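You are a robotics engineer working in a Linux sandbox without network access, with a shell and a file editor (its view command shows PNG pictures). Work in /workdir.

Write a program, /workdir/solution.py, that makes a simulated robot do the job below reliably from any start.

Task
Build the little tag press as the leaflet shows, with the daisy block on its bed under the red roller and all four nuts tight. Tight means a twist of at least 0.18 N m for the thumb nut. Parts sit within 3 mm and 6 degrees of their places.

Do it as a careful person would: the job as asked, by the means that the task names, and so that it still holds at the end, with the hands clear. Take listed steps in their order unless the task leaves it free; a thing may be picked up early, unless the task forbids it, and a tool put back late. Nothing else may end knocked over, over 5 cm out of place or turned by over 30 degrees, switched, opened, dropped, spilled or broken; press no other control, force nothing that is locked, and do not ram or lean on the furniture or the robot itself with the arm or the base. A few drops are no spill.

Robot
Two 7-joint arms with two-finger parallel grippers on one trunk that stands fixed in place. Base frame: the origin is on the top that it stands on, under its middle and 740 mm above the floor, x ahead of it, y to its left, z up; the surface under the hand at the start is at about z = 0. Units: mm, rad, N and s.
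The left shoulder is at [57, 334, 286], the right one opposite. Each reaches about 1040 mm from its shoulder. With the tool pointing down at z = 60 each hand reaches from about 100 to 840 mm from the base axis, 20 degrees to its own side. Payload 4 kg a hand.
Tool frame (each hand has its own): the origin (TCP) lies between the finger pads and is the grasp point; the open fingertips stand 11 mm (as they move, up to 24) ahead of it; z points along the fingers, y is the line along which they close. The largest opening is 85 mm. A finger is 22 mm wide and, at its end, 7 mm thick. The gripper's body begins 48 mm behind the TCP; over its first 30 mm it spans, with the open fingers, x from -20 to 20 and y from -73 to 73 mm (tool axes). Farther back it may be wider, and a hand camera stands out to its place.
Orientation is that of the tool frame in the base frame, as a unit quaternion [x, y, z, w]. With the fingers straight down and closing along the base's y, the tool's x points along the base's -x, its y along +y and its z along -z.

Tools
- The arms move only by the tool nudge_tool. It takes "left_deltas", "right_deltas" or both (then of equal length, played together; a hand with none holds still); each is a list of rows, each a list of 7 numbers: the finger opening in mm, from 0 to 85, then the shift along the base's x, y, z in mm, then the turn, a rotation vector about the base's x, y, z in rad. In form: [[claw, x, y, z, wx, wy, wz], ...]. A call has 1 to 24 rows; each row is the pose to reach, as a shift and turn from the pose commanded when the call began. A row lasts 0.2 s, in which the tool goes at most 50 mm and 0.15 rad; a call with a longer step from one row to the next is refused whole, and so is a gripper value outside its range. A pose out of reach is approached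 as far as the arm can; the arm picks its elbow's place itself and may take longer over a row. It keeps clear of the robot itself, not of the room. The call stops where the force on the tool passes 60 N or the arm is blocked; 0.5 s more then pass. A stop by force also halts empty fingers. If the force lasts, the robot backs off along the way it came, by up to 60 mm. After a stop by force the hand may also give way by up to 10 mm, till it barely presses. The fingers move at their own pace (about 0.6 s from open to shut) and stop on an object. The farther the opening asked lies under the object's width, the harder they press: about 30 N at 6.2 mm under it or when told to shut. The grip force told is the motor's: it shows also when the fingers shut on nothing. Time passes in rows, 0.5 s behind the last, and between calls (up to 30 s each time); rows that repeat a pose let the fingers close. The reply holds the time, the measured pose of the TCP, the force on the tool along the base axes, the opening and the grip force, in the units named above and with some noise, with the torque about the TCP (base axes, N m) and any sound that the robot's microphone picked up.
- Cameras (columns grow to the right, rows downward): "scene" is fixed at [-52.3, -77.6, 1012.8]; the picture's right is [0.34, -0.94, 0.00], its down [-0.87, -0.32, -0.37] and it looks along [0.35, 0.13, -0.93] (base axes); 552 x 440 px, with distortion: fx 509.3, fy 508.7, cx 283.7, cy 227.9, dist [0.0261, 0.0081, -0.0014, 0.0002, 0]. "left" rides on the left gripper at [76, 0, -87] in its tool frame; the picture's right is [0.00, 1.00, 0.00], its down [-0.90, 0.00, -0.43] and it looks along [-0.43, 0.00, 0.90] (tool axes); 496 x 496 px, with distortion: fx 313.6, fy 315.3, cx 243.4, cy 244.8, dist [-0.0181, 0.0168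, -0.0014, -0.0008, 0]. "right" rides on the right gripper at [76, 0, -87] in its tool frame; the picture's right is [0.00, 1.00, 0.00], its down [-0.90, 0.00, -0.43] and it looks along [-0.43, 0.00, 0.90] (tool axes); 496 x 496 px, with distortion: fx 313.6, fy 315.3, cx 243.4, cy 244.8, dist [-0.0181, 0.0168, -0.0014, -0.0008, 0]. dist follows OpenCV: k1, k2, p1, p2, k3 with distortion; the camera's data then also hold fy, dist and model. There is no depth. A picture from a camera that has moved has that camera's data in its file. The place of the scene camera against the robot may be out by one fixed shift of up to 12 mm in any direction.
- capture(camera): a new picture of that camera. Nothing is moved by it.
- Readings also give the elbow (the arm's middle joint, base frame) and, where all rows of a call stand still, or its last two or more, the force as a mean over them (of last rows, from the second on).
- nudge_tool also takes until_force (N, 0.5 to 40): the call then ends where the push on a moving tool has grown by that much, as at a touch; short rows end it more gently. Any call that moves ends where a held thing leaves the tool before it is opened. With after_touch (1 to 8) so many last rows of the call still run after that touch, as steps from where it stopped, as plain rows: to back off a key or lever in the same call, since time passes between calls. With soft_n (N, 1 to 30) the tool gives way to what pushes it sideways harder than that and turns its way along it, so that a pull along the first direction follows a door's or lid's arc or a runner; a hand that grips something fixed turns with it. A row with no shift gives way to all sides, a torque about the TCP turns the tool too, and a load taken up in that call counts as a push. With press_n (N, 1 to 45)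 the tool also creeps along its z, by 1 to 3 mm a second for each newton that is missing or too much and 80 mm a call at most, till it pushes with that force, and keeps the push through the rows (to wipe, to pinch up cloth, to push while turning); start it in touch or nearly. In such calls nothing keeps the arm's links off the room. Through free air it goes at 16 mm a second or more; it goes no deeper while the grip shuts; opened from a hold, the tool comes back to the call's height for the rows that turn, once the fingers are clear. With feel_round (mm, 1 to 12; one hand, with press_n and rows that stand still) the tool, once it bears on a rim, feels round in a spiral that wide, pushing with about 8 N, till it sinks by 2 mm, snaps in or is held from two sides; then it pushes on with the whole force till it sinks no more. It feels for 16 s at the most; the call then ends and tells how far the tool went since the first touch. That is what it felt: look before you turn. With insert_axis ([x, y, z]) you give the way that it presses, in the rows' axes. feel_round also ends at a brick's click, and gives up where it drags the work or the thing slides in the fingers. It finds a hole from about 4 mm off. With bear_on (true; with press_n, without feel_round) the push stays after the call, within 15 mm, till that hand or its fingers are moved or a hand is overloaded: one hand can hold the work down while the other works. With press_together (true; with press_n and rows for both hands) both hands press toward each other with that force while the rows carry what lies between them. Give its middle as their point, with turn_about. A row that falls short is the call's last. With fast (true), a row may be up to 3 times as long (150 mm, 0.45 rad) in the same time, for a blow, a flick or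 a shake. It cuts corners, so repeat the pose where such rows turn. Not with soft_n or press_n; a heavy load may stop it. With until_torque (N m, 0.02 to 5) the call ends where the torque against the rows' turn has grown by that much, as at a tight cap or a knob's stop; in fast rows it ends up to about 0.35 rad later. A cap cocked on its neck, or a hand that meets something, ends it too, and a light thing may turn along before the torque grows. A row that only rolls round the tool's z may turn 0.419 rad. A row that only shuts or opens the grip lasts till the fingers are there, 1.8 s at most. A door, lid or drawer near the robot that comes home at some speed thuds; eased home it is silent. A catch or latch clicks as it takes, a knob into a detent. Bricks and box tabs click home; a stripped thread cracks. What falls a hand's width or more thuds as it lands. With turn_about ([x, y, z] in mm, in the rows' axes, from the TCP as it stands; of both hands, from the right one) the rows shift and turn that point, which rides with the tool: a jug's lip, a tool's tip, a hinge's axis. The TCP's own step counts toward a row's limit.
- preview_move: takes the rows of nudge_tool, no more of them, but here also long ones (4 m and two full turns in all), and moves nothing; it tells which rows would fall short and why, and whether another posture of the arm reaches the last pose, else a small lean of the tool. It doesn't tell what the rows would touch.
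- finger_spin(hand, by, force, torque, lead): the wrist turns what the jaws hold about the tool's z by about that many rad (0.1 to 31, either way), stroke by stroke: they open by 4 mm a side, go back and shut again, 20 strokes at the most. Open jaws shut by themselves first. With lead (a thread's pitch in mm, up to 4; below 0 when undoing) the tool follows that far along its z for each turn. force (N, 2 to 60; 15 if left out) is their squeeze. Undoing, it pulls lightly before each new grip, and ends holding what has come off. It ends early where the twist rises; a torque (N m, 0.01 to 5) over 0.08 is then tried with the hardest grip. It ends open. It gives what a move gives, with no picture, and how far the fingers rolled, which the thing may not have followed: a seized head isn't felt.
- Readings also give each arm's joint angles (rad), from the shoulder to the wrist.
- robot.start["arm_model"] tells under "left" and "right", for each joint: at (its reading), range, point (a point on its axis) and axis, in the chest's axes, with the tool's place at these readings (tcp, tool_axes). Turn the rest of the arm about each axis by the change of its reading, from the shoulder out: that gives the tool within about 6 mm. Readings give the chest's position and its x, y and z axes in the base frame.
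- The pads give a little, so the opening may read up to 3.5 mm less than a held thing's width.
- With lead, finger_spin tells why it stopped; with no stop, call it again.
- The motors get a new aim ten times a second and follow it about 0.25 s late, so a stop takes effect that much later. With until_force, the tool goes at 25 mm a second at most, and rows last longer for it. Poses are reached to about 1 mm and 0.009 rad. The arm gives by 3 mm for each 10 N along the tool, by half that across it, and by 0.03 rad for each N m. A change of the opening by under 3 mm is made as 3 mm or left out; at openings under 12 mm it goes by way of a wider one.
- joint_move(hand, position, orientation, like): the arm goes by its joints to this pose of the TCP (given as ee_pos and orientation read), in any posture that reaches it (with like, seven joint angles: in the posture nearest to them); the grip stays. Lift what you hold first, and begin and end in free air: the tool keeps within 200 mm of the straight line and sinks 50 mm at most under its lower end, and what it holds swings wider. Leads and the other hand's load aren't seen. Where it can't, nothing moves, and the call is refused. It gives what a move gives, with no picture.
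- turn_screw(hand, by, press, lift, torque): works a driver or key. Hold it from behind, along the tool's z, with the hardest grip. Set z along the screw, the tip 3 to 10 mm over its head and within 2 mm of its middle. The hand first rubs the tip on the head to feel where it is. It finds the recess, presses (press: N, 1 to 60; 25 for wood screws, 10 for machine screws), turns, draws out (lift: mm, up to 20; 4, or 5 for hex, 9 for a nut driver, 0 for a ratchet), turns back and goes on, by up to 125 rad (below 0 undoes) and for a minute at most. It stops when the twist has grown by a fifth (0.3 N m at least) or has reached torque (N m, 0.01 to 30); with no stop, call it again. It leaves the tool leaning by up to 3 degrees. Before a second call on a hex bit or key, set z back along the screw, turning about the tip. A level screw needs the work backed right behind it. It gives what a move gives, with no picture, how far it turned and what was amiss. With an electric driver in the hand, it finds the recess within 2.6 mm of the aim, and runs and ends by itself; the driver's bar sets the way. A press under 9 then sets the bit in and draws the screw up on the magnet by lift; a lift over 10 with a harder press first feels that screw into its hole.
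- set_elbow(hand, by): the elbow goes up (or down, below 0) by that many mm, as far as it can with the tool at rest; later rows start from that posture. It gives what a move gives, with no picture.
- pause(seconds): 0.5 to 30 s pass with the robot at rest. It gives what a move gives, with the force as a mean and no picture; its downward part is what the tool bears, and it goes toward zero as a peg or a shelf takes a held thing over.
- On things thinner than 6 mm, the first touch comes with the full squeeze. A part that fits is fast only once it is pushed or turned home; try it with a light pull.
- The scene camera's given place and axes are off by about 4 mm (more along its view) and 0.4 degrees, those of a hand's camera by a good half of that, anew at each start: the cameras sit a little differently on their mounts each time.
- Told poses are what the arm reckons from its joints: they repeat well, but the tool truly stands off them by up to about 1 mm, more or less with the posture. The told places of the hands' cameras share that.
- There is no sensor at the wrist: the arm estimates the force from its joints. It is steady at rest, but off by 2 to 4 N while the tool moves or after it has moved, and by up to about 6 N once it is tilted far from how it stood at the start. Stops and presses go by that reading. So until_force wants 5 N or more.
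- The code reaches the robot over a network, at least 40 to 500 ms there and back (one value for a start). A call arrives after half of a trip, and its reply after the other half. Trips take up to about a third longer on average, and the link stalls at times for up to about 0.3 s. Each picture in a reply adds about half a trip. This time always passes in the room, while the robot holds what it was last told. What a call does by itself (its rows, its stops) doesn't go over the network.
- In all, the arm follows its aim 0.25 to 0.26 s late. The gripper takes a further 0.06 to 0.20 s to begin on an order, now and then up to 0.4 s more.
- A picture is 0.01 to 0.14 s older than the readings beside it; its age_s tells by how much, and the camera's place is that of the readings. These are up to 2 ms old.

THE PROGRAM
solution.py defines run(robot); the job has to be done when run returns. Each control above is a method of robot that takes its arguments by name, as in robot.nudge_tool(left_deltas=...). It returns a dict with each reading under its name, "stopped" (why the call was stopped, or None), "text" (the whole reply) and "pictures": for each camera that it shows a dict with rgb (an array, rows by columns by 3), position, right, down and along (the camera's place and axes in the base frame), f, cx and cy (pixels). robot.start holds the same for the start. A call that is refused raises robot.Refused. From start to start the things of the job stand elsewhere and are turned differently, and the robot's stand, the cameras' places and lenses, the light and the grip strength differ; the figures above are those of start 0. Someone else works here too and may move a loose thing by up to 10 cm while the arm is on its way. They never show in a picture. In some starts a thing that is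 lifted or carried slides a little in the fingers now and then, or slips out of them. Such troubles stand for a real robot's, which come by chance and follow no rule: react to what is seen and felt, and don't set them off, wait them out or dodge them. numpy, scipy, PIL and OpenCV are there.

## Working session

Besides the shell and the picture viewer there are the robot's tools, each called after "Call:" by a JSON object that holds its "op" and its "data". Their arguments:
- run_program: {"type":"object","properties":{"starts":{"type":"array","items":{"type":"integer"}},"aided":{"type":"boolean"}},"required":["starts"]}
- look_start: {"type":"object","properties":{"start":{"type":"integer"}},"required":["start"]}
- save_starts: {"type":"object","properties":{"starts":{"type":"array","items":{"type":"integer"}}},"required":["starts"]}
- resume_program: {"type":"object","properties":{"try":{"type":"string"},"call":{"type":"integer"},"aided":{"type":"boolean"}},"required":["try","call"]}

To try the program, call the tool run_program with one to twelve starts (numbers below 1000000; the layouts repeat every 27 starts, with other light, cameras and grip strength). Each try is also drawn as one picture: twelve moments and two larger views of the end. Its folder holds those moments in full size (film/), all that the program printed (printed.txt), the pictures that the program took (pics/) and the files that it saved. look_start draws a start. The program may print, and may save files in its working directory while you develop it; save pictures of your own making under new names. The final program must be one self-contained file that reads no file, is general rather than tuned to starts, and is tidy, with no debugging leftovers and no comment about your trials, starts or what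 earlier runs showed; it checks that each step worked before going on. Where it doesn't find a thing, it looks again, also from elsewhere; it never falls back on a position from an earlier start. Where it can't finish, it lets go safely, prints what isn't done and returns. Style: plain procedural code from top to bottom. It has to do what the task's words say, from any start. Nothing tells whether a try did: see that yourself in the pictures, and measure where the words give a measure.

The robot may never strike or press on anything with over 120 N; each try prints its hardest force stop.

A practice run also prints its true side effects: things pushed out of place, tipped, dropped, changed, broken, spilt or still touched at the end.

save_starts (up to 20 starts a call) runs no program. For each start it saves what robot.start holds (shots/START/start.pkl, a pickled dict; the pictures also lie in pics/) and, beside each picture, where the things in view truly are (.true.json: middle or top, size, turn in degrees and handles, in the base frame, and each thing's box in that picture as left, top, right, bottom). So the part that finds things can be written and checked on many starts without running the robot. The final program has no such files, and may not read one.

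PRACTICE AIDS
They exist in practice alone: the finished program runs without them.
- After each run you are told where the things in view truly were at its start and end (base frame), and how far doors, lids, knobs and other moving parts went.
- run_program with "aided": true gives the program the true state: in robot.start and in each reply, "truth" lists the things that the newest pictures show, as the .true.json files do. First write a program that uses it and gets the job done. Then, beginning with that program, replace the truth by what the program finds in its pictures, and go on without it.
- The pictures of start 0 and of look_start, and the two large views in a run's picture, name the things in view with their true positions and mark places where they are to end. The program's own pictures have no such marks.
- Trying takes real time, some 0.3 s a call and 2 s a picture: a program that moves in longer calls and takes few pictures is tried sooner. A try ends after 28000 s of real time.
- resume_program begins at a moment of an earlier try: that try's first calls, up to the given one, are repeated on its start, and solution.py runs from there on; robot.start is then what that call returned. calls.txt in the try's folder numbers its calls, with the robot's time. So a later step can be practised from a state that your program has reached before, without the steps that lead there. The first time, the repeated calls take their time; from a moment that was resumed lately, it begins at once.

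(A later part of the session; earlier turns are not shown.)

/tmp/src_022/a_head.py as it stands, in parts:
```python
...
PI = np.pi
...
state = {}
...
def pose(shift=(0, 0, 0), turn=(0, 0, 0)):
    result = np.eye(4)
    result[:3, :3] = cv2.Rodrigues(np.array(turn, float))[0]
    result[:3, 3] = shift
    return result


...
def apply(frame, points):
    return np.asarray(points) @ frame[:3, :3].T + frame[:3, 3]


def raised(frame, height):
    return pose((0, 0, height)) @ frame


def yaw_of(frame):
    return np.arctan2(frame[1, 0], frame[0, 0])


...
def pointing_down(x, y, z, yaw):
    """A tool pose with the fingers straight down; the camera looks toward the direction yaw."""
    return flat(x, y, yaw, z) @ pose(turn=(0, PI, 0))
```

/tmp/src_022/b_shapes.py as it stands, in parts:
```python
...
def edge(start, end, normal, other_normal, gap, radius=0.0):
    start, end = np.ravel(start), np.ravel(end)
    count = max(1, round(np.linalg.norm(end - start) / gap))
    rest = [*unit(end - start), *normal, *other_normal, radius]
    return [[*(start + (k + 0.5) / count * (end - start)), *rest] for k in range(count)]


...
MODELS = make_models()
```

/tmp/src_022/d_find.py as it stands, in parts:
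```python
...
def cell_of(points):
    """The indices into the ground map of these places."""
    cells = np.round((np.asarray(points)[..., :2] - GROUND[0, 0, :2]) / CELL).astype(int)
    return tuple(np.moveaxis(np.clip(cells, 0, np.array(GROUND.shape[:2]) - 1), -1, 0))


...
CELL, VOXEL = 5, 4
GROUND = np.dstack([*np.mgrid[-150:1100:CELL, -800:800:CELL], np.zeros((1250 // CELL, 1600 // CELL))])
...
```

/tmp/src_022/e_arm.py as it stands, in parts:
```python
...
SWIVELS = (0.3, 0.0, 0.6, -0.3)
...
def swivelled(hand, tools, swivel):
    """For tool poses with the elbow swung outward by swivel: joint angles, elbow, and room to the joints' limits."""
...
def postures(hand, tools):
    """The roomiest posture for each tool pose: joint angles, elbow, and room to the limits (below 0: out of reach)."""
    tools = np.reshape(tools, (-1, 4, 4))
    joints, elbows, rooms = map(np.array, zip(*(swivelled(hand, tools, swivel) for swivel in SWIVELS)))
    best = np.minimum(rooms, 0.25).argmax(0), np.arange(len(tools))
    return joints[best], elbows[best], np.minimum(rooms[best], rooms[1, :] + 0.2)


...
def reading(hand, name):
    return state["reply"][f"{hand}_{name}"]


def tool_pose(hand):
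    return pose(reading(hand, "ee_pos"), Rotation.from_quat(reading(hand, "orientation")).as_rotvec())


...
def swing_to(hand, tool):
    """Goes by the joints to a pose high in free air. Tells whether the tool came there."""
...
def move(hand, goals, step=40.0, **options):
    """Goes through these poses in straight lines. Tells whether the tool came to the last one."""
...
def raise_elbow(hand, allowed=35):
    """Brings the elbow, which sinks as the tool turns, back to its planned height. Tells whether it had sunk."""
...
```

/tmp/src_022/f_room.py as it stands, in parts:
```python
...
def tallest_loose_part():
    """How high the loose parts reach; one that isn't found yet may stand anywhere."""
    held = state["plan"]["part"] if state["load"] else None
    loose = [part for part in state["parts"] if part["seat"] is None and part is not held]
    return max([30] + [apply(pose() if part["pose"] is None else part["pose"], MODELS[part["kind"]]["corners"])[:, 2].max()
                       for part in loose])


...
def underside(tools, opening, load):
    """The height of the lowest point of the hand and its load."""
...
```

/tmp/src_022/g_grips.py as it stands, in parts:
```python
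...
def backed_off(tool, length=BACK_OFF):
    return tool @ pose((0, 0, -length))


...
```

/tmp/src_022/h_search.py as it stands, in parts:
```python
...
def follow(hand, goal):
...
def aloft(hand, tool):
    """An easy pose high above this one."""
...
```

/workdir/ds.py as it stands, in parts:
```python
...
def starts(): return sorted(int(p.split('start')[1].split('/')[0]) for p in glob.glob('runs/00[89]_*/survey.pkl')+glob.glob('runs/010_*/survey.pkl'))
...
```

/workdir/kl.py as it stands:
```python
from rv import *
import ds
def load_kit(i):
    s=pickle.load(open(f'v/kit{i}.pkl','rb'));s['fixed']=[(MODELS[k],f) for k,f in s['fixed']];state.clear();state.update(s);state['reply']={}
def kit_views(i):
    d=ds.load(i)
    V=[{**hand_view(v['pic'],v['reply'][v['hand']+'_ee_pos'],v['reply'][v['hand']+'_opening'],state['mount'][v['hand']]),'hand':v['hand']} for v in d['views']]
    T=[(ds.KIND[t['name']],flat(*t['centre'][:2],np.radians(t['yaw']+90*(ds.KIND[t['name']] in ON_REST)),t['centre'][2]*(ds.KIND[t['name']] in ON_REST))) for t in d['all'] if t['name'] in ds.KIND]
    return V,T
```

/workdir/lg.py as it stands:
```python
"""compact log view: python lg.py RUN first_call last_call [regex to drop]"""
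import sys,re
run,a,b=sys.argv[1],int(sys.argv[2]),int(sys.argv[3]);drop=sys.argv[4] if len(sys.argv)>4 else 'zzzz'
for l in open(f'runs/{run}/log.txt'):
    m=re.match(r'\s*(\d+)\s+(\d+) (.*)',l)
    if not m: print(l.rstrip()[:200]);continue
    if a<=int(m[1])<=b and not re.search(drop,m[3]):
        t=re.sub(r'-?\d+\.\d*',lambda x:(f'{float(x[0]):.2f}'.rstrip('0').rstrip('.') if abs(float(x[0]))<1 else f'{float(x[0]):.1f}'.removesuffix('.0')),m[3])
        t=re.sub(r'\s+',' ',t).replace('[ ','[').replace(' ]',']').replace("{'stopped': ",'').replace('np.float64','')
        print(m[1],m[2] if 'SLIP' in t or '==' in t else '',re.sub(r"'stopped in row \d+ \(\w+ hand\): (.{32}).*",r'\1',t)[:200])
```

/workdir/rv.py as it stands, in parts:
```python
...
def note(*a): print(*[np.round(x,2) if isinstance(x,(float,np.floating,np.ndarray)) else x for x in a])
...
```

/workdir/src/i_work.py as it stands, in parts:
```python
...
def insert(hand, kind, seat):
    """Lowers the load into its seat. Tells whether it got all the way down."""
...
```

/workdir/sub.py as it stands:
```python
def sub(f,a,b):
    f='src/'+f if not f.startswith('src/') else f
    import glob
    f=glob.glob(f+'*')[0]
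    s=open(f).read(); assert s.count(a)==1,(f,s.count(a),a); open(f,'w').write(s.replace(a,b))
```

```bash
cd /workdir
cat > /tmp/sg.py <<'E'
import sys;sys.path.insert(0,'/workdir')
from kl import *
import re,glob
load_kit(0)
def P(s):
    v=np.array(s.split(),float);return pose(v[:3],np.radians(v[3:]))
def bent(h,T):
    j=swivelled(h,np.reshape(T,(-1,4,4)),0)[0];return j[:,5]*np.sin(np.maximum(abs(j[:,4]),PI/2))
rows=[]
for f in sorted(glob.glob('/workdir/runs/02[02]_*/log.txt')+glob.glob('/workdir/runs/017_*/log.txt')):
    L=open(f).read().splitlines()
    idx=[i for i,l in enumerate(L) if '== plan' in l]+[len(L)]
    for a,b in zip(idx,idx[1:]):
        l=L[a];m=re.findall(r'\[([^\]]*)\]',l);h='left' if ' left ' in l else 'right'
        G=P(m[1]);Ts=[P(m[0])@G]+([P(m[2])@G] if len(m)>2 else [])
        bs=[min(bent(h,np.array([T,backed_off(T),raised(T,30)]))) for T in Ts]
        took=any('gripped' in x for x in L[a:b])
        if min(bs)<0.6 and took: rows.append((min(bs),f.split('/')[-2],l[:5],l.split()[4],np.round(bs,2),round(np.degrees(np.arccos(-Ts[0][2,2]))),sum('elbow up' in x for x in L[a:b]),sum('by the j' in x for x in L[a:b])))
for r in sorted(rows,key=lambda r:r[0]): print(*r[1:])
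E
python /tmp/sg.py
```

```text
020_start16  425  bar [0.75 0.05] 35 0 0
022_start22  127  bed [0.13] 0 0 0
020_start22  107  bed [0.13] 0 0 0
022_start20  641  nut [0.14] 0 0 0
020_start20  575  nut [0.14] 0 0 0
022_start1  277  daisy [0.15] 0 0 0
017_start2  575  nut [0.15] 0 1 0
020_start18  457  pressure [0.15] 0 0 0
022_start20  614  nut [0.15] 0 0 0
020_start20  552  nut [0.15] 0 0 0
017_start8  204  rubber [0.16] 0 0 0
020_start20  296  rubber [0.16] 0 0 0
022_start20  393  rubber [0.16] 0 0 0
017_start10   89  steel [0.16] 0 0 0
022_start6  107  frame [0.17 1.02] 48 1 0
017_start7   74  steel [0.17] 0 0 0
017_start7  267  rubber [0.17] 0 0 0
017_start10  162  daisy [0.17] 0 1 0
017_start10  261  rubber [0.19] 0 0 0
017_start14  201  rubber [0.19] 0 0 0
017_start26  509  nut [0.19] 0 0 0
022_start1  548  bar [0.19] 0 0 0
022_start22  776  nut [0.2] 0 0 0
020_start22  477  nut [0.2] 0 1 0
022_start24  223  daisy [0.2] 0 0 0
022_start0  753  rubber [0.2] 0 2 0
017_start2  153  daisy [0.22 0.71] 20 0 0
022_start1  628  nut [0.22] 0 0 0
017_start26  241  rubber [0.23] 0 0 0
022_start6  369  rubber [0.24] 0 0 0
022_start16  346  pressure [0.24] 0 0 0
020_start16  380  pressure [0.24] 0 0 0
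020_start18  403  rubber [0.24] 0 0 0
017_start13   71  steel [0.24] 0 1 0
022_start24  672  nut [0.25] 0 0 0
017_start5  250  rubber [0.25] 0 0 0
022_start24   87  frame [0.26 1.01] 7 0 0
022_start22  392  pressure [0.27] 0 1 0
022_start24  644  nut [0.27] 0 0 0
022_start22  699  bar [0.28] 0 0 0
020_start22  433  bar [0.28] 0 0 0
017_start5  106  steel [0.28] 0 1 0
022_start9  730  nut [0.28] 0 0 0
022_start1  570  nut [0.28] 0 0 0
020_start22  368  pressure [0.28] 0 0 0
017_start11  209  rubber [0.29] 0 0 0
017_start17  208  rubber [0.29] 0 0 0
022_start1  135  bed [0.78 0.29] 0 2 0
022_start16  519  nut [0.3] 0 0 0
020_start16  469  nut [0.3] 0 0 0
022_start0 1172  nut [0.3] 0 0 0
017_start11   75  steel [0.3] 0 0 0
022_start24  357  rubber [0.3] 0 0 0
017_start10  305  pressure [0.31 1.12] 20 0 0
022_start1  600  nut [0.31] 0 0 0
022_start9  509  bar [0.31] 0 1 0
020_start21  157  steel [0.63 0.31] 0 0 0
020_start21  172  steel [0.31 0.31] 0 0 0
020_start21  186  steel [0.31 0.31] 0 0 0
020_start21  200  steel [0.31 0.31] 0 0 0
020_start21  214  steel [0.31 0.31] 0 0 0
020_start21  228  steel [0.31 0.31] 0 0 0
020_start21  242  steel [0.31 0.31] 0 0 0
020_start21  256  steel [0.31 0.31] 0 0 0
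020_start21  270  steel [0.31 0.31] 0 0 0
020_start21  284  steel [0.31 0.31] 0 0 0
020_start21  298  steel [0.31 0.31] 0 0 0
020_start21  312  steel [0.31 0.31] 0 0 0
020_start21  326  steel [0.31 0.31] 0 0 0
020_start21  340  steel [0.31 0.31] 0 0 0
020_start21  354  steel [0.31 0.31] 0 0 0
020_start21  368  steel [0.31 0.31] 0 0 0
020_start21  382  steel [0.31 0.31] 0 0 0
022_start3  158  bed [0.31] 0 0 0
020_start3  474  bed [0.31] 0 0 0
020_start18  160  bed [0.32] 0 0 0
017_start5  423  nut [0.32] 0 0 0
017_start13  194  rubber [0.32] 0 0 0
022_start22  725  bar [0.32] 0 0 0
022_start24  277  bearing [0.32] 0 0 0
022_start18  230  bed [0.32] 0 0 0
017_start10  477  nut [0.32] 0 0 0
020_start18  603  nut [0.32] 0 0 0
020_start20   96  bed [0.32] 0 0 0
017_start14  434  nut [0.33] 0 1 0
020_start25  389  rubber [0.33] 0 0 0
022_start22  751  nut [0.34] 0 0 0
020_start22  456  nut [0.34] 0 0 0
017_start26  422  nut [0.34] 0 0 0
017_start17   48  frame [0.34 1.15] 20 2 0
022_start1  158  bed [0.35] 0 0 0
020_start22  389  pressure [0.35] 0 0 0
017_start14  101  bed [0.36] 0 0 0
017_start2  531  nut [0.36] 0 0 0
020_start22  262  bearing [0.36] 0 0 0
022_start22  260  bearing [0.36] 0 0 0
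022_start6  153  steel [0.37] 0 0 0
017_start17  313  bar [0.37] 0 0 0
020_start20  409  pressure [0.37] 0 0 0
022_start20  465  pressure [0.37] 0 0 0
017_start26  141  bed [0.38] 0 1 0
017_start10  433  nut [0.38] 0 0 0
020_start19  505  nut [0.38] 0 0 0
020_start20  531  nut [0.38] 0 0 0
017_start21  160  daisy [1.03 0.38] 10 0 0
022_start1  832  nut [0.38] 0 0 0
017_start7  373  bar [0.38] 0 0 0
022_start20  131  bed [0.39] 0 0 0
022_start24  437  pressure [0.39 0.89] 20 0 0
022_start9  541  bar [0.39] 0 0 0
022_start20  591  nut [0.39] 0 0 0
017_start14  264  pressure [0.39] 0 0 0
017_start21  176  daisy [0.39] 0 0 0
022_start1  748  nut [0.41] 0 0 0
017_start8   86  steel [0.41] 0 1 0
020_start3  496  bed [0.41 0.7 ] 12 0 0
022_start0  146  frame [0.53 0.42] 7 0 0
022_start1  318  bearing [0.42] 0 0 0
022_start9  185  bed [0.42] 0 0 0
022_start3  264  bearing [0.42] 0 0 0
017_start26  218  bearing [0.42] 0 0 0
017_start2  171  daisy [0.42] 0 0 0
022_start6  735  nut [0.42] 0 0 0
022_start24  154  steel [0.42] 0 0 0
022_start1  669  nut [0.42] 0 0 0
020_start16  106  bearing [0.43 0.72] 0 0 0
017_start11  257  pressure [0.43] 0 0 0
017_start2  407  bar [0.43] 0 0 0
022_start6  568  bar [0.43] 0 0 0
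017_start2  127  bed [0.43] 0 0 0
022_start16  225  bearing [0.43] 0 1 0
020_start22   71  steel [1.04 0.43] 20 0 0
022_start22   89  steel [1.04 0.43] 20 0 0
022_start6  544  bar [0.44 0.5 ] 0 0 0
020_start25  304  bearing [0.44] 0 0 0
022_start0  962  bar [1.09 0.44] 0 3 0
020_start22  147  daisy [0.45] 0 0 0
022_start22  184  daisy [0.45] 0 0 0
017_start13  430  nut [1.09 0.45] 10 0 0
022_start22  897  nut [0.45] 0 0 0
022_start22 1196  nut [0.45] 0 0 0
022_start16  410  bar [0.45] 0 0 0
020_start16  442  bar [0.45] 0 1 0
017_start2  342  pressure [0.45] 0 0 0
022_start22  641  pressure [0.46] 0 3 0
020_start3  353  nut [0.96 0.46] 0 6 5
017_start13  279  bar [0.46] 0 0 0
017_start7  507  nut [0.47] 0 0 0
022_start22  212  daisy [0.47] 0 0 0
020_start0   48  frame [0.47] 0 0 0
022_start0   56  frame [0.47] 0 0 0
017_start11  141  daisy [0.47] 0 0 0
017_start2   25  frame [0.48] 0 1 0
022_start9  212  daisy [1.24 0.48] 10 0 0
020_start22   49  frame [0.48] 0 0 0
020_start24   26  frame [0.48] 0 1 0
022_start24   26  frame [0.48] 0 2 0
022_start20  569  nut [0.49] 0 0 0
020_start20  477  nut [0.49] 0 0 0
022_start22   51  frame [0.49] 0 1 0
020_start18  582  nut [0.49] 0 0 0
022_start1  776  nut [0.49 0.49] 0 0 0
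017_start14  241  pressure [0.49] 0 0 0
022_start20  425  pressure [0.49] 0 0 0
020_start20  372  pressure [0.49] 0 0 0
020_start3  111  frame [0.53 0.49] 3 0 0
020_start19  224  bearing [0.49] 0 0 0
017_start5  196  bearing [0.5  0.93] 0 0 0
022_start22  799  nut [0.96 0.5 ] 0 5 0
022_start0 1295  nut [0.5] 0 0 0
022_start22  826  nut [0.5] 0 2 0
022_start6  473  bar [0.5] 0 1 0
020_start25  180  bed [0.5] 0 0 0
022_start16  440  nut [0.5] 0 0 0
022_start0  163  frame [0.51 1.39] 38 1 0
017_start13  144  bearing [0.51] 0 0 0
022_start9  132  steel [0.51] 0 0 0
020_start3  510  bed [0.51] 0 0 0
017_start11  428  nut [0.51] 0 0 0
022_start0  400  daisy [0.51 0.84] 45 20 4
022_start1  244  bed [0.51] 0 0 0
022_start9  278  bearing [0.51] 0 0 0
022_start1  732  nut [0.51 1.04] 0 0 0
020_start19  417  bar [0.51] 0 0 0
017_start17  468  nut [0.52] 0 0 0
020_start3  145  frame [0.52 0.97] 38 8 11
020_start25  202  bed [0.52 0.58] 19 0 0
022_start0 1035  bar [0.52] 0 0 0
020_start21  126  pressure [0.52 0.58] 0 0 0
022_start9  115  steel [0.55 0.52] 0 0 0
017_start11   26  frame [0.52] 0 1 0
017_start10  390  nut [0.52] 0 0 0
020_start22  170  daisy [0.52 0.83] 20 0 0
022_start1  361  bearing [0.52 1.11] 10 0 0
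022_start9   58  frame [0.52] 0 0 0
022_start22  620  pressure [0.77 0.52] 0 2 0
020_start19  461  nut [0.52] 0 0 0
020_start19  260  rubber [0.53] 0 0 0
020_start18  825  nut [0.53] 0 0 0
020_start20  255  bearing [0.53 1.22] 35 1 0
017_start5  378  nut [0.53] 0 0 0
017_start21  287  pressure [0.53] 0 0 0
022_start1  704  nut [0.53 1.04] 0 1 0
022_start0  270  steel [0.53] 0 0 0
022_start22  879  nut [0.53 0.95] 10 2 0
022_start22  295  bearing [0.54] 0 0 0
022_start24  251  bearing [0.54] 0 0 0
022_start1  188  bed [0.68 0.54] 10 0 1
022_start22  429  pressure [0.54 1.26] 55 7 0
017_start8  275  bar [0.54] 0 0 0
017_start2  260  rubber [0.54] 0 0 0
022_start9  813  nut [0.55] 0 0 0
017_start5  174  bearing [0.55] 0 0 0
017_start7  348  bar [0.55] 0 0 0
017_start8   49  frame [0.55] 0 0 0
017_start13  168  bearing [0.55] 0 1 0
017_start2  391  bar [0.55 0.97] 10 0 0
020_start19  379  pressure [0.55] 0 0 0
017_start14  344  nut [0.55] 0 0 0
022_start9  774  nut [0.92 0.55] 55 0 0
020_start20  117  daisy [0.55] 0 0 0
022_start20  155  daisy [0.55] 0 0 0
022_start3  561  bar [0.55] 0 0 0
020_start3  426  frame [0.55] 0 0 0
020_start18  785  nut [0.55 0.87] 45 0 0
022_start9  229  daisy [0.56] 0 0 0
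022_start0  117  frame [0.57 0.56] 17 0 0
020_start19  482  nut [0.56] 0 0 0
022_start6  343  bearing [0.56] 0 0 0
017_start7  416  nut [0.56] 0 1 0
022_start1  448  pressure [0.57] 0 0 0
022_start6  423  pressure [0.76 0.57] 0 0 0
017_start17  269  pressure [0.57] 0 0 0
017_start11  280  bar [0.57] 0 0 0
020_start20  393  pressure [0.78 0.57] 10 0 0
020_start25  282  bearing [0.57] 0 0 0
020_start19  303  pressure [0.99 0.57] 20 0 0
020_start19   72  frame [1.25 0.57] 58 2 0
022_start3  422  pressure [0.58 0.88] 0 0 0
022_start9  357  bearing [0.58] 0 0 0
022_start0 1105  nut [0.58] 0 0 2
020_start0   75  nut [0.58 0.68] 0 0 0
020_start20  138  bearing [0.58] 0 0 0
022_start6  504  bar [0.58] 0 0 0
022_start20  180  bearing [0.58] 0 1 0
022_start18  447  bearing [0.6  0.58] 35 1 0
022_start24  540  bar [0.58] 0 0 0
020_start18  533  bar [0.58] 0 0 0
020_start25  123  frame [0.58] 0 0 0
020_start18  800  nut [0.59] 0 1 0
022_start20  206  bearing [0.59] 0 0 0
022_start6  178  bed [0.59] 0 0 0
022_start6  395  pressure [0.59] 0 1 0
022_start3  646  nut [0.59] 0 0 0
020_start3  238  bar [0.59 0.81] 0 6 4
022_start16  367  bar [0.59] 0 0 0
022_start24  318  bearing [0.59] 0 0 0
020_start16  401  bar [0.59] 0 0 0
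020_start24   77  pressure [0.62 0.6 ] 0 0 0
020_start24   92  pressure [0.6 0.6] 0 0 0
020_start24  106  pressure [0.6 0.6] 0 0 0
020_start24  120  pressure [0.6 0.6] 0 0 0
020_start24  134  pressure [0.6 0.6] 0 0 0
020_start24  148  pressure [0.6 0.6] 0 0 0
020_start24  162  pressure [0.6 0.6] 0 0 0
020_start24  176  pressure [0.6 0.6] 0 0 0
020_start24  190  pressure [0.6 0.6] 0 0 0
020_start24  204  pressure [0.6 0.6] 0 0 0
020_start24  218  pressure [0.6 0.6] 0 0 0
020_start24  232  pressure [0.6 0.6] 0 0 0
020_start24  246  pressure [0.6 0.6] 0 0 0
020_start24  260  pressure [0.6 0.6] 0 0 0
020_start24  274  pressure [0.6 0.6] 0 0 0
020_start24  288  pressure [0.6 0.6] 0 0 0
020_start24  302  pressure [0.6 0.6] 0 0 0
020_start24  316  pressure [0.6 0.6] 0 0 0
020_start24  330  pressure [0.6 0.6] 0 0 0
020_start24  344  pressure [0.6 0.6] 0 0 0
022_start16   25  frame [0.6] 0 2 0
017_start17  184  bearing [0.6] 0 0 0
020_start16   25  frame [0.6] 0 2 0
017_start16   25  frame [0.6] 0 1 0
017_start11  187  bearing [0.6] 0 0 0
```

```bash
cd /workdir; cat > /tmp/e1.py <<'E'
import sys;sys.path.insert(0,'/workdir')
from sub import sub
sub('e_','''    """The roomiest posture for each tool pose: joint angles, elbow, and room to the limits (below 0: out of reach)."""
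    tools = np.reshape(tools, (-1, 4, 4))
    joints, elbows, rooms = map(np.array, zip(*(swivelled(hand, tools, swivel) for swivel in SWIVELS)))
    best = np.minimum(rooms, 0.25).argmax(0), np.arange(len(tools))
    return joints[best], elbows[best], np.minimum(rooms[best], rooms[1, :] + 0.2)
''','''    """The roomiest posture for each tool pose: joint angles, elbow, and room to the limits (below 0: out of reach).

    A wrist that is straight or bent backward counts as at a limit, since it may flip over there.
    """
    tools = np.reshape(tools, (-1, 4, 4))
    joints, elbows, rooms = map(np.array, zip(*(swivelled(hand, tools, swivel) for swivel in SWIVELS)))
    best = np.minimum(rooms, 0.25).argmax(0), np.arange(len(tools))
    bent = joints[1, :, 5] * np.sin(np.maximum(np.abs(joints[1, :, 4]), PI / 2))
    return joints[best], elbows[best], np.min([rooms[best], rooms[1] + 0.2, bent - 0.06], axis=0)
''')
sub('e_','''def set_claw(''','''def wrist_flipped(hand):
    return reading(hand, "joint angles")[5] < -0.25


def set_claw(''')
sub('h_','''    raise_elbow(hand)
    for _ in range(3):
        before = state["reply"]
        if follow(hand, goal):
''','''    raise_elbow(hand)
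    for _ in range(3):
        before = state["reply"]
        if not wrist_flipped(hand) and follow(hand, goal):
''')
sub('h_','''        if not raise_elbow(hand, 8):
            break
    note("by the joints")  #DEV
    return follow(hand, aloft(hand, tool_pose(hand))) and swing_to(hand, aloft(hand, goal)) and follow(hand, goal)
''','''        if wrist_flipped(hand) or not raise_elbow(hand, 8):
            break
    note("by the joints", reading(hand, "joint angles"))  #DEV
    return rise(hand) and swing_to(hand, aloft(hand, goal)) and follow(hand, goal)
''')
sub('h_','''    return pointing_down(*place, 410, yaw_of(upright) + PI)

''','''    return pointing_down(*place, ALOFT, yaw_of(upright) + PI)


def rise(hand):
    """Takes a hand up into free air, straight up where no planned way leads there. Tells whether it is high enough."""
    if wrist_flipped(hand) or not follow(hand, aloft(hand, tool_pose(hand))):
        move(hand, [raised(tool_pose(hand), max(0, ALOFT - tool_pose(hand)[2, 3]))], until_force=20)
        if 200 < tool_pose(hand)[2, 3] < ALOFT - 50:
            swing_to(hand, aloft(hand, tool_pose(hand)))
    return tool_pose(hand)[2, 3] > ALOFT - 50

''')
sub('h_','''FURNITURE_HEIGHT = 320
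''','''FURNITURE_HEIGHT = 320
ALOFT = 410
''')
sub('f_','''def tallest_loose_part():
    """How high the loose parts reach; one that isn't found yet may stand anywhere."""
    held = state["plan"]["part"] if state["load"] else None
    loose = [part for part in state["parts"] if part["seat"] is None and part is not held]
    return max([30] + [apply(pose() if part["pose"] is None else part["pose"], MODELS[part["kind"]]["corners"])[:, 2].max()
                       for part in loose])
''','''def loose_heights(places):
    """How high loose parts may reach under a hand at these places.

    A part may have been shifted since it was seen, and one that isn't found yet may stand anywhere.
    """
    held, heights = state["plan"]["part"] if state["load"] else None, np.full(len(places), 30.0)
    for part in state["parts"]:
        if part["seat"] is None and part is not held:
            corners = apply(pose() if part["pose"] is None else part["pose"], MODELS[part["kind"]]["corners"])
            near = cKDTree(corners[:, :2]).query(places[:, :2])[0] < (np.inf if part["pose"] is None else 190)
            heights = np.maximum(heights, near * corners[:, 2].max())
    return heights
''')
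sub('f_','''    """A clear way between two tool poses, high enough to pass over any loose part but no higher, or None."""''','''    """A clear way between two tool poses, or None. A load is carried low, and away from the table's edge."""''')
sub('f_','''    _, elbows, slack = postures(hand, grid)
    heights = underside(grid, opening, load)
    floor = 14 + tallest_loose_part()
    tolls = 1 + heights / (100 if load else 400) + 20 * np.maximum(0.25 - slack, 0)
''','''    joints, elbows, slack = postures(hand, grid)
    heights = underside(grid, opening, load)
    low = heights < 14 + loose_heights(grid[:, :3, 3])
    edgy = np.maximum(1 - state["inland"][cell_of(grid[:, :3, 3])] / 200, 0)
    tolls = 1 + heights * (0.01 + 0.04 * edgy if load else 0.0025) + 20 * np.maximum(0.25 - slack, 0)
''')
sub('f_','''        too_low = (np.minimum(heights[source], heights[target]) < floor) & bool(shift[0] or shift[2])
        links.append(np.array([np.linalg.norm(shift) * (tolls[target] + 12 * too_low), source, target])[:, usable[target]])
''','''        too_low = (low[source] | low[target]) & bool(shift[0] or shift[2])
        allowed = usable[target] & (np.abs(joints[source, 6] - joints[target, 6]) < 4)
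        links.append(np.array([np.linalg.norm(shift) * (tolls[target] + 12 * too_low), source, target])[:, allowed])
''')
sub('h_','''    state["table"] = outline > 0
    return bare > 0
''','''    state["inland"] = margins(outline)
    return bare > 0
''')
sub('h_','''def map_table(views):
    """Notes the table's outline. Returns where the table shows bare."""
''','''def margins(mask):
    """How far each place of the ground map lies within this mask."""
    return CELL * cv2.distanceTransform(np.pad(np.uint8(mask), 1), cv2.DIST_L2, 5)[1:-1, 1:-1]


def map_table(views):
    """Notes how far each place lies within the table's outline. Returns where the table shows bare."""
''')
sub('h_','''    inside = GROUND[state["table"]]''','''    inside = GROUND[state["inland"] > 0]''')
sub('h_','''    return -60 < place[0] < 1000 and abs(place[1]) < 720 and state["table"][cell_of(place)]''','''    return -170 < place[0] < 1000 and abs(place[1]) < 720 and state["inland"][cell_of(place)] > 0''')
sub('h_','''    state["bare"] = CELL * cv2.distanceTransform(np.pad(np.uint8(bare), 1), cv2.DIST_L2, 5)[1:-1, 1:-1]''','''    state["bare"] = margins(bare)''')
sub('d_','''GROUND = np.dstack([*np.mgrid[-150:1100:CELL, -800:800:CELL], np.zeros((1250 // CELL, 1600 // CELL))])''','''GROUND = np.dstack([*np.mgrid[-250:1100:CELL, -800:800:CELL], np.zeros((1350 // CELL, 1600 // CELL))])''')
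sub('z_',"""'start', 'bare', 'fence')}""","""'start', 'bare', 'fence', 'inland')}""")
sub('z_',"""s['fence'] = np.int16(state['fence'])""","""s['fence'] = np.int16(state['fence']); s['inland'] = np.uint8(np.minimum(state['inland'], 250))""")
sub('z_',"""s['bare'] = np.float32(s['bare'])""","""s['bare'] = np.float32(s['bare']); s['inland'] = np.float32(s['inland'])""")
E
python /tmp/e1.py; cat kit.py; head -30 rv.py; grep -n '"table"\]\|'"'table'\]" *.py src/*.py | grep -v solution | head
```

```text
"""runs the survey vision on the saved survey pictures -> v/kit{i}.pkl"""
from rv import *
import ds,time
def note(*a):
    if a[0]=='found': out.append(a)
import rv;rv.note=note
for i in (list(map(int,sys.argv[1:])) or ds.starts()):
    d=ds.load(i);out=[];t0=time.time()
    state.clear();state.update(start=d['start'],hand='left',load=None,parts=[],fixed=[],claw={h:85. for h in HANDS},mount={h:MOUNT for h in HANDS})
    V=[{**hand_view(v['pic'],v['reply'][v['hand']+'_ee_pos'],v['reply'][v['hand']+'_opening'],MOUNT),'hand':v['hand']} for v in d['views']]
    mount_cameras(V);find_kit(V)
    T=[(ds.KIND[t['name']],np.array(t['centre'])) for t in d['all'] if t['name'] in ds.KIND]
    err=[(p['kind'],round(min(np.linalg.norm(c[:2]-p['pose'][:2,3]) for k,c in T if k==p['kind'])) if p['pose'] is not None else 999) for p in state['parts']]
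    print(i,' '.join(f"{a[1][:3]} {a[2][KIT[a[1]]-1][0]:.2f}/{a[2][KIT[a[1]]][0] if len(a[2])>KIT[a[1]] else 0:.2f}" for a in out),[e for e in err if e[1]>3],len(state['fence']),round(time.time()-t0),flush=True)
    s=dict(state);s['fixed']=[([k for k in MODELS if MODELS[k] is m][0],f) for m,f in s['fixed']];s['start']={k:s['start'][k] for k in('arm_model','chest position')}
    pickle.dump(s,open(f'v/kit{i}.pkl','wb'))
"""review a run offline"""
import pickle,sys,glob,json,numpy as np,cv2
exec(''.join(open(f).read() for f in sorted(glob.glob('src/[a-y]_*.py'))))
np.set_printoptions(suppress=True,linewidth=200)
def note(*a): print(*[np.round(x,2) if isinstance(x,(float,np.floating,np.ndarray)) else x for x in a])
def vec(m): return np.r_[m[:3,3],np.degrees(Rotation.from_matrix(m[:3,:3]).as_rotvec())]
def keep(*a): pass
def records(run):
    out=[]
    with open(f'runs/{run}/views.pkl','rb') as f:
        while True:
            try: out.append(pickle.load(f))
            except EOFError: return out
def get_views(run,mount=None):
    V={}
    for r in records(run):
        if r['tag']=='view': V[r['call']]=r['view']
    mounts={v['hand']:inverse(v['tool'])@v['camera'] for v in V.values()}
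    files=sorted((f for f in glob.glob(f'runs/{run}/pics/*.png') if not f.split('/')[-1].startswith('000_')),key=lambda f:int(f.split('/')[-1].split('_')[0]))
    files=[f for f in files if 'scene' not in f][-len(V):]
    for (c,v),file in zip(V.items(),files):
        if np.allclose(inverse(v['tool'])@v['camera'],MOUNT): v['camera']=v['tool']@mounts[v['hand']]
        v['file']=file;v['call']=c
    return V
def wake(v):
    if 'rgb' not in v:
        v['rgb']=cv2.imread(v['file'])[:,:,::-1].copy();v['image']=cv2.GaussianBlur(v['rgb'].astype(np.float32),(0,0),0.7)
        v['blockers']=[(finger_solids(v['opening']),v['tool'])]
    return v
def restore(run,call=None,step=None):
col.py:34:  for k in ['table']+list(ds.KIND.values()):
```

```bash
cd /workdir; export OMP_NUM_THREADS=1 OPENBLAS_NUM_THREADS=1; python -c "import ds;print(ds.starts())"; (python kit.py 0 2 4 6 8 10 12 14 16 18 20 22 24 26 > /tmp/k0.txt 2>&1 & python kit.py 1 3 5 7 9 11 13 15 17 19 21 23 25 > /tmp/k1.txt 2>&1; wait); sort -n /tmp/k0.txt /tmp/k1.txt | cut -c1-200
```

```text
[0, 1, 2, 3, 4, 5, 6, 7, 8, 9, 10, 11, 12, 13, 14, 15, 16, 17, 18, 19, 21, 22, 24, 25]
      ~~~~~~~~~~~~~~~~~~~~~~~~~~~~~~~~~~~~~~~~~~~~~~~~~~~~~~~~~~~~~~~~~~~~~~~~~~~~~~~~~~~~~~~~~~^^^
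      ~~~~~~~~~~~~~~~~~~~~~~~~~~~~~~~~~~~~~~~~~~~~~~~~~~~~~~~~~~~~~~~~~~~~~~~~~~~~~~~~~~~~~~~~~~^^^
    d=ds.load(i);out=[];t0=time.time()
    d=ds.load(i);out=[];t0=time.time()
    p=(glob.glob(f'runs/00[89]_start{i}/survey.pkl')+glob.glob(f'runs/010_start{i}/survey.pkl'))[0]
    p=(glob.glob(f'runs/00[89]_start{i}/survey.pkl')+glob.glob(f'runs/010_start{i}/survey.pkl'))[0]
  File "/workdir/ds.py", line 6, in load
  File "/workdir/ds.py", line 6, in load
  File "/workdir/kit.py", line 8, in <module>
  File "/workdir/kit.py", line 8, in <module>
0 fra 0.64/0.00 rub 0.57/0.00 ste 0.52/0.14 bed 0.68/0.00 dai 0.51/0.22 bea 0.67/0.00 nut 0.64/0.00 pre 0.55/0.00 bar 0.60/0.20 [('nut', 120), ('bar', 4)] 2659 18
IndexError: list index out of range
IndexError: list index out of range
Traceback (most recent call last):
Traceback (most recent call last):
1 fra 0.70/0.00 rub 0.45/0.00 ste 0.48/0.19 bed 0.69/0.00 dai 0.55/0.00 bea 0.75/0.22 nut 0.62/0.00 pre 0.59/0.00 bar 0.60/0.20 [] 1440 17
2 fra 0.50/0.00 rub 0.39/0.00 ste 0.44/0.14 bed 0.66/0.00 dai 0.38/0.11 bea 0.65/0.00 nut 0.66/0.00 pre 0.49/0.00 bar 0.53/0.16 [('nut', 4)] 2053 15
3 fra 0.65/0.00 rub 0.61/0.00 ste 0.49/0.20 bed 0.68/0.12 dai 0.41/0.23 bea 0.56/0.00 nut 0.56/0.00 pre 0.47/0.00 bar 0.60/0.21 [('daisy', 4), ('bearing', 5), ('nut', 88), ('pressure', 5), ('bar', 4)]
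4 fra 0.65/0.00 rub 0.55/0.00 ste 0.44/0.22 bed 0.75/0.00 dai 0.55/0.16 bea 0.64/0.00 nut 0.71/0.00 pre 0.54/0.00 bar 0.35/0.18 [('nut', 300)] 2371 18
5 fra 0.68/0.00 rub 0.42/0.00 ste 0.35/0.18 bed 0.70/0.00 dai 0.53/0.16 bea 0.55/0.00 nut 0.65/0.00 pre 0.59/0.00 bar 0.57/0.24 [('rubber', 4)] 2259 18
6 fra 0.60/0.00 rub 0.58/0.00 ste 0.53/0.19 bed 0.73/0.00 dai 0.50/0.12 bea 0.67/0.00 nut 0.70/0.00 pre 0.48/0.00 bar 0.59/0.22 [('bar', 4)] 1643 18
7 fra 0.69/0.00 rub 0.56/0.00 ste 0.46/0.16 bed 0.65/0.00 dai 0.52/0.23 bea 0.53/0.00 nut 0.70/0.00 pre 0.52/0.00 bar 0.64/0.24 [('nut', 463), ('pressure', 4)] 2639 18
8 fra 0.67/0.00 rub 0.57/0.00 ste 0.36/0.19 bed 0.72/0.00 dai 0.49/0.24 bea 0.62/0.00 nut 0.68/0.00 pre 0.61/0.00 bar 0.60/0.21 [('nut', 189)] 2693 17
9 fra 0.70/0.00 rub 0.46/0.00 ste 0.55/0.23 bed 0.70/0.00 dai 0.42/0.19 bea 0.67/0.00 nut 0.55/0.00 pre 0.52/0.16 bar 0.54/0.21 [('nut', 5)] 1719 16
10 fra 0.67/0.00 rub 0.34/0.00 ste 0.35/0.20 bed 0.71/0.00 dai 0.49/0.19 bea 0.65/0.00 nut 0.66/0.00 pre 0.57/0.00 bar 0.59/0.22 [('frame', 4), ('steel', 4), ('pressure', 4), ('bar', 4)] 2130 17
11 fra 0.53/0.00 rub 0.63/0.00 ste 0.31/0.15 bed 0.56/0.00 dai 0.51/0.20 bea 0.58/0.00 nut 0.56/0.00 pre 0.54/0.00 bar 0.40/0.22 [] 2140 17
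12 fra 0.74/0.00 rub 0.53/0.00 ste 0.57/0.21 bed 0.69/0.00 dai 0.53/0.19 bea 0.63/0.00 nut 0.65/0.00 pre 0.61/0.00 bar 0.70/0.19 [('nut', 127)] 2571 17
13 fra 0.64/0.00 rub 0.61/0.00 ste 0.43/0.21 bed 0.68/0.00 dai 0.55/0.22 bea 0.66/0.00 nut 0.68/0.00 pre 0.58/0.00 bar 0.64/0.23 [('nut', 126)] 2638 17
14 fra 0.58/0.00 rub 0.50/0.00 ste 0.38/0.17 bed 0.58/0.00 dai 0.53/0.19 bea 0.56/0.00 nut 0.70/0.00 pre 0.60/0.00 bar 0.56/0.19 [('steel', 5), ('nut', 86), ('bar', 4)] 2599 18
15 fra 0.56/0.00 rub 0.47/0.00 ste 0.48/0.19 bed 0.52/0.00 dai 0.37/0.18 bea 0.63/0.00 nut 0.53/0.00 pre 0.56/0.00 bar 0.72/0.23 [('nut', 189)] 1991 16
16 fra 0.67/0.00 rub 0.58/0.00 ste 0.52/0.00 bed 0.69/0.00 dai 0.48/0.20 bea 0.70/0.00 nut 0.60/0.00 pre 0.57/0.00 bar 0.74/0.00 [('nut', 107)] 2656 17
17 fra 0.64/0.00 rub 0.58/0.00 ste 0.38/0.17 bed 0.64/0.00 dai 0.51/0.19 bea 0.70/0.00 nut 0.61/0.00 pre 0.53/0.00 bar 0.62/0.00 [('nut', 256)] 2634 18
18 fra 0.70/0.00 rub 0.57/0.00 ste 0.39/0.14 bed 0.64/0.00 dai 0.55/0.27 bea 0.66/0.00 nut 0.58/0.00 pre 0.57/0.00 bar 0.62/0.00 [('nut', 142), ('pressure', 4), ('bar', 5)] 2201 18
19 fra 0.68/0.00 rub 0.50/0.00 ste 0.45/0.16 bed 0.74/0.00 dai 0.44/0.19 bea 0.72/0.00 nut 0.67/0.00 pre 0.54/0.00 bar 0.60/0.19 [] 2084 17
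21 fra 0.66/0.00 rub 0.47/0.00 ste 0.57/0.00 bed 0.59/0.00 dai 0.47/0.19 bea 0.53/0.00 nut 0.61/0.00 pre 0.47/0.00 bar 0.62/0.20 [('nut', 145), ('pressure', 4), ('bar', 4)] 1840 16
```

```bash
cd /workdir; export OMP_NUM_THREADS=1 OPENBLAS_NUM_THREADS=1; python kit.py 22 24 25 | cut -c1-200; ls v/kit*.pkl | wc -l; (python pl.py q 0 2 4 6 8 10 12 14 16 18 22 24 > /tmp/p0.txt 2>&1 & python pl.py q 1 3 5 7 9 11 13 15 17 19 21 25 > /tmp/p1.txt 2>&1; wait); cat /tmp/p0.txt /tmp/p1.txt | cut -c1-170 | tr '\n' '|' | sed 's/|\([0-9]\)/\n\1/g; s/  */ /g'
```

```text
22 fra 0.64/0.00 rub 0.44/0.00 ste 0.45/0.19 bed 0.54/0.00 dai 0.45/0.11 bea 0.61/0.00 nut 0.62/0.00 pre 0.49/0.15 bar 0.60/0.00 [('steel', 5)] 1634 18
24 fra 0.40/0.00 rub 0.55/0.00 ste 0.50/0.00 bed 0.60/0.00 dai 0.51/0.18 bea 0.63/0.00 nut 0.59/0.00 pre 0.61/0.00 bar 0.72/0.21 [] 1544 17
25 fra 0.68/0.00 rub 0.33/0.00 ste 0.56/0.00 bed 0.66/0.00 dai 0.46/0.18 bea 0.58/0.00 nut 0.48/0.00 pre 0.55/0.00 bar 0.55/0.00 [('bar', 4)] 1721 16
24
0| relays ste20 nut20
2| daisy r [ 23. 244.] cost 51.3 tilt 10 gap 2.0 room 0.29 1s park 11:430 to 61:430 relay 23:96[410. 180.]| relays fra45 bed0 dai10 rub35 pre0 bar10
4| pressure r [175. 258.] cost 8.6 tilt 0 gap 1.2 room 0.88 0s to 13:205 carry 10:206| bar r [170. -41.] cost 12.1 tilt 0 gap 1.6 room 0.20 0s to 20:205 carry 12:189| relays dai0
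6| relays fra0 bea0 pre0 bar0
8| daisy l [ 196. -325.] cost 10.0 tilt 0 gap 0.4 room 0.56 0s to 24:205 carry 24:206| bar r [174. 329.] cost 9.8 tilt 0 gap 1.9 room 0.57 0s park 31:430 to 67:430 carry 14:189| relays ste20 bea10 nut20 nut20
10| relays bea10 pre20 nut20
12| relays bar20 bar10 nut20 nut10
14| relays
16| relays ste10 rub20 bar35
18| relays fra45 nut10
22| relays ste20 dai0 rub45 nut0 nut0
24| relays bar10 nut20
1| steel l [850. 268.] cost 51.0 tilt 45 gap 2.0 room 0.28 1s to 23:253 relay 13:96[710. 380.]| rubber l [911. 300.] cost 62.0 tilt 47 gap 0.7 room 0.23 3s to 17:222 relay 14:96[710. 360.]| relays fra55 ste45 bed0 rub47 nut0 nut0
3| relays fra10 dai20 rub35 bar10 nut20
5| aside bearing [140. 51.] [410. 140.]| nut l [122. -66.] cost 10.1 tilt 0 gap 0.5 room 0.41 0s to 14:206 carry 21:190| relays fra45
7| relays dai45 pre10
9| relays dai20 pre10 pre10
11| relays
13| relays pre20 nut10 nut20
15| bar l [465. 315.] cost 9.1 tilt 0 gap 1.1 room 0.41 0s to 11:205 carry 9:189| relays fra45 fra45 bea0 rub10 pre20 nut35 nut35
17| relays fra10 pre20
19| relays ste10 rub20 pre20
21| slide bar [ 158. -257.] ('left', array([ 162., -260., 34., -179., 0., 18.]), array([ 49., -49., 0.])) 0| bar r [ 643. -192.] cost 17.4 tilt 0 gap 1.6 room 0.87 0s park 46:430 to 33:430 carry 22:206| relays fra0 dai10 bea10
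25| relays fra0 bar20 nut10|
```

```bash
cd /workdir; python lg.py 022_start0 960 1058 'elbow|way |gauge|load |hover|press |at grip|gripped|move ends' | cut -c1-190 | head -50
```

```text
962   TRUTH bar (394, 122, 122) -67 [74, 16, 10]
962  in seat bar [-0.64 0.04 -1.2 0.21 -0.61 0.09] 0.93
962  ######## step 12 bar cpu 195
962 1616 == plan bar right 90 [263.2 293.8 8 -61.7 80 -80] [0 -9.7 5 -69.3 69.3 69.3] [385.7 -97.5 8 -52.4 90.7 -90.7]
972  confirm bar [-0.04 0 -0.99 0 0.04 0] 0.84 0.47
981  set down [-1 -0.98 -0.48 0.01 0.32 -0.02]
984 1657 == plan bar right 54.5 [385.7 -97.5 8 -52.4 90.7 -90.7] [0 -10.7 20.3 -107.3 107.3 33.8] [450 -160 0 0 0 30]
988   TRUTH bar (391, -100, 8) 60 [74, 16, 10]
988  confirm bar [-0.81 0 0.77 0 0.07 -0] 0.8 0.42
993  put away
997  set down [-0.27 1.3 0.24 0.07 -0.2 0.11]
1000 1681 == plan bar right 54.5 [385.7 -97.5 8 -52.4 90.7 -90.7] [0 -10.7 20.3 -107.3 107.3 33.8] [450 -160 0 0 0 30]
1002   TRUTH bar (396, -104, 8) 62 [74, 16, 10]
1002  confirm bar [0.79 0 7.9 0 -2 0] 0.82 0.45
1002 1684 == plan bar right 54.6 [392.1 -102.2 8 -53.7 89.3 -89.3] [0 -10.7 20.3 -107.3 107.3 33.8] [450 -160 0 0 0 30]
1004  confirm bar [-0.05 0 -0.36 0 -0.17 0] 0.87 0.42
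1009  put away
1013  set down [0.58 0.8 -0.2 0.07 -0.06 0.01]
1016 1705 == plan bar right 54.5 [385.7 -97.5 8 -52.4 90.7 -90.7] [0 -10.7 20.3 -107.3 107.3 33.8] [450 -160 0 0 0 30]
1018   TRUTH bar (400, -103, 8) 52 [74, 16, 10]
1018  confirm bar [-3.4 0 6.8 -0 1.6 0] 0.4 0.48
1018 1708 == plan bar right 54.5 [393.3 -97.9 8 -51.3 91.8 -91.8] [0 -10.7 20.3 -107.3 107.3 33.8] [450 -160 0 0 0 30]
1020  confirm bar [-0.26 0 3.1 0 5.8 0] 0.88 0.44
1032  set down [0.12 0.4 -0.7 0.09 -0.01 -0.44]
1035 1735 == plan bar right 0 [450 -160 0 0 0 30] [0 0 25.8 180 0 0] False
1038   TRUTH bar (449, -159, 5) -151 [74, 16, 10]
1038  confirm bar [0.66 0.91 -0 0 -0 -0.43] 0.85 0.82
1054  down [0.03 -0.2 0.01 -0.23 0.08 0.03] [-1.2 -0.5 -0.2]
```

```bash
cd /workdir; for s in 20 22 16 1 6 9; do echo "--- $s"; python lg.py 022_start$s 0 3000 | grep -E "SLIPPED|bad grip|put away|slide|REFUSED|SOUND|TEST DROP|Trace|move ends '" | cut -c1-130 | grep -v "thud" | awk '{printf "%s | ", $0} END {print ""}' | sed -E 's/TEST DROP \[[^]]*\] \| [0-9]+ [0-9]+ SLIPPED[^|]*/drop /g'; done
```

```text
--- 20
113  bad grip 69.6 | 189 354 SLIPPED [177.2 67.1 30.1] the held thing left the tool; th | 216  drop | 498  drop | 
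--- 22
194  drop | 276  TEST DROP [-25.9 102.9 124.8 0.27 -0.07 160.2] | 404  TEST DROP [-78.1 74.6 106.3 0.16 -0.11 21.6] | 480  put away | 709  drop | 915  TEST DROP [-50.1 69.5 157 -0.2 -0.26 -8.4] | 1034  put away | 
--- 16
37  TEST DROP [40.7 -27.5 160.2 -0.13 -0.02 -2.4] | 
--- 1
169  drop | 502  drop | 580  drop | 683  drop | 
--- 6
61 187 SLIPPED [-2.7 118.5 30.4] the held thing left the tool; th | 290  drop | 315  put away | 483  drop | 622  bad grip 0 | 685  drop | 
--- 9
91  TEST DROP [99.5 -41.7 127.5 -0.15 -0.04 -85.2] | 165  TEST DROP [-253.8 -5.9 104.5 7.8 -13.5 5.5] | 316  drop | 522 951 SLIPPED [416.4 -289.1 47.8] the held thing left the tool; th | 581  put away | 594  bad grip 0 | 711 1276 SLIPPED [619.5 -206.1 47] the held thing left the tool; th | 
```

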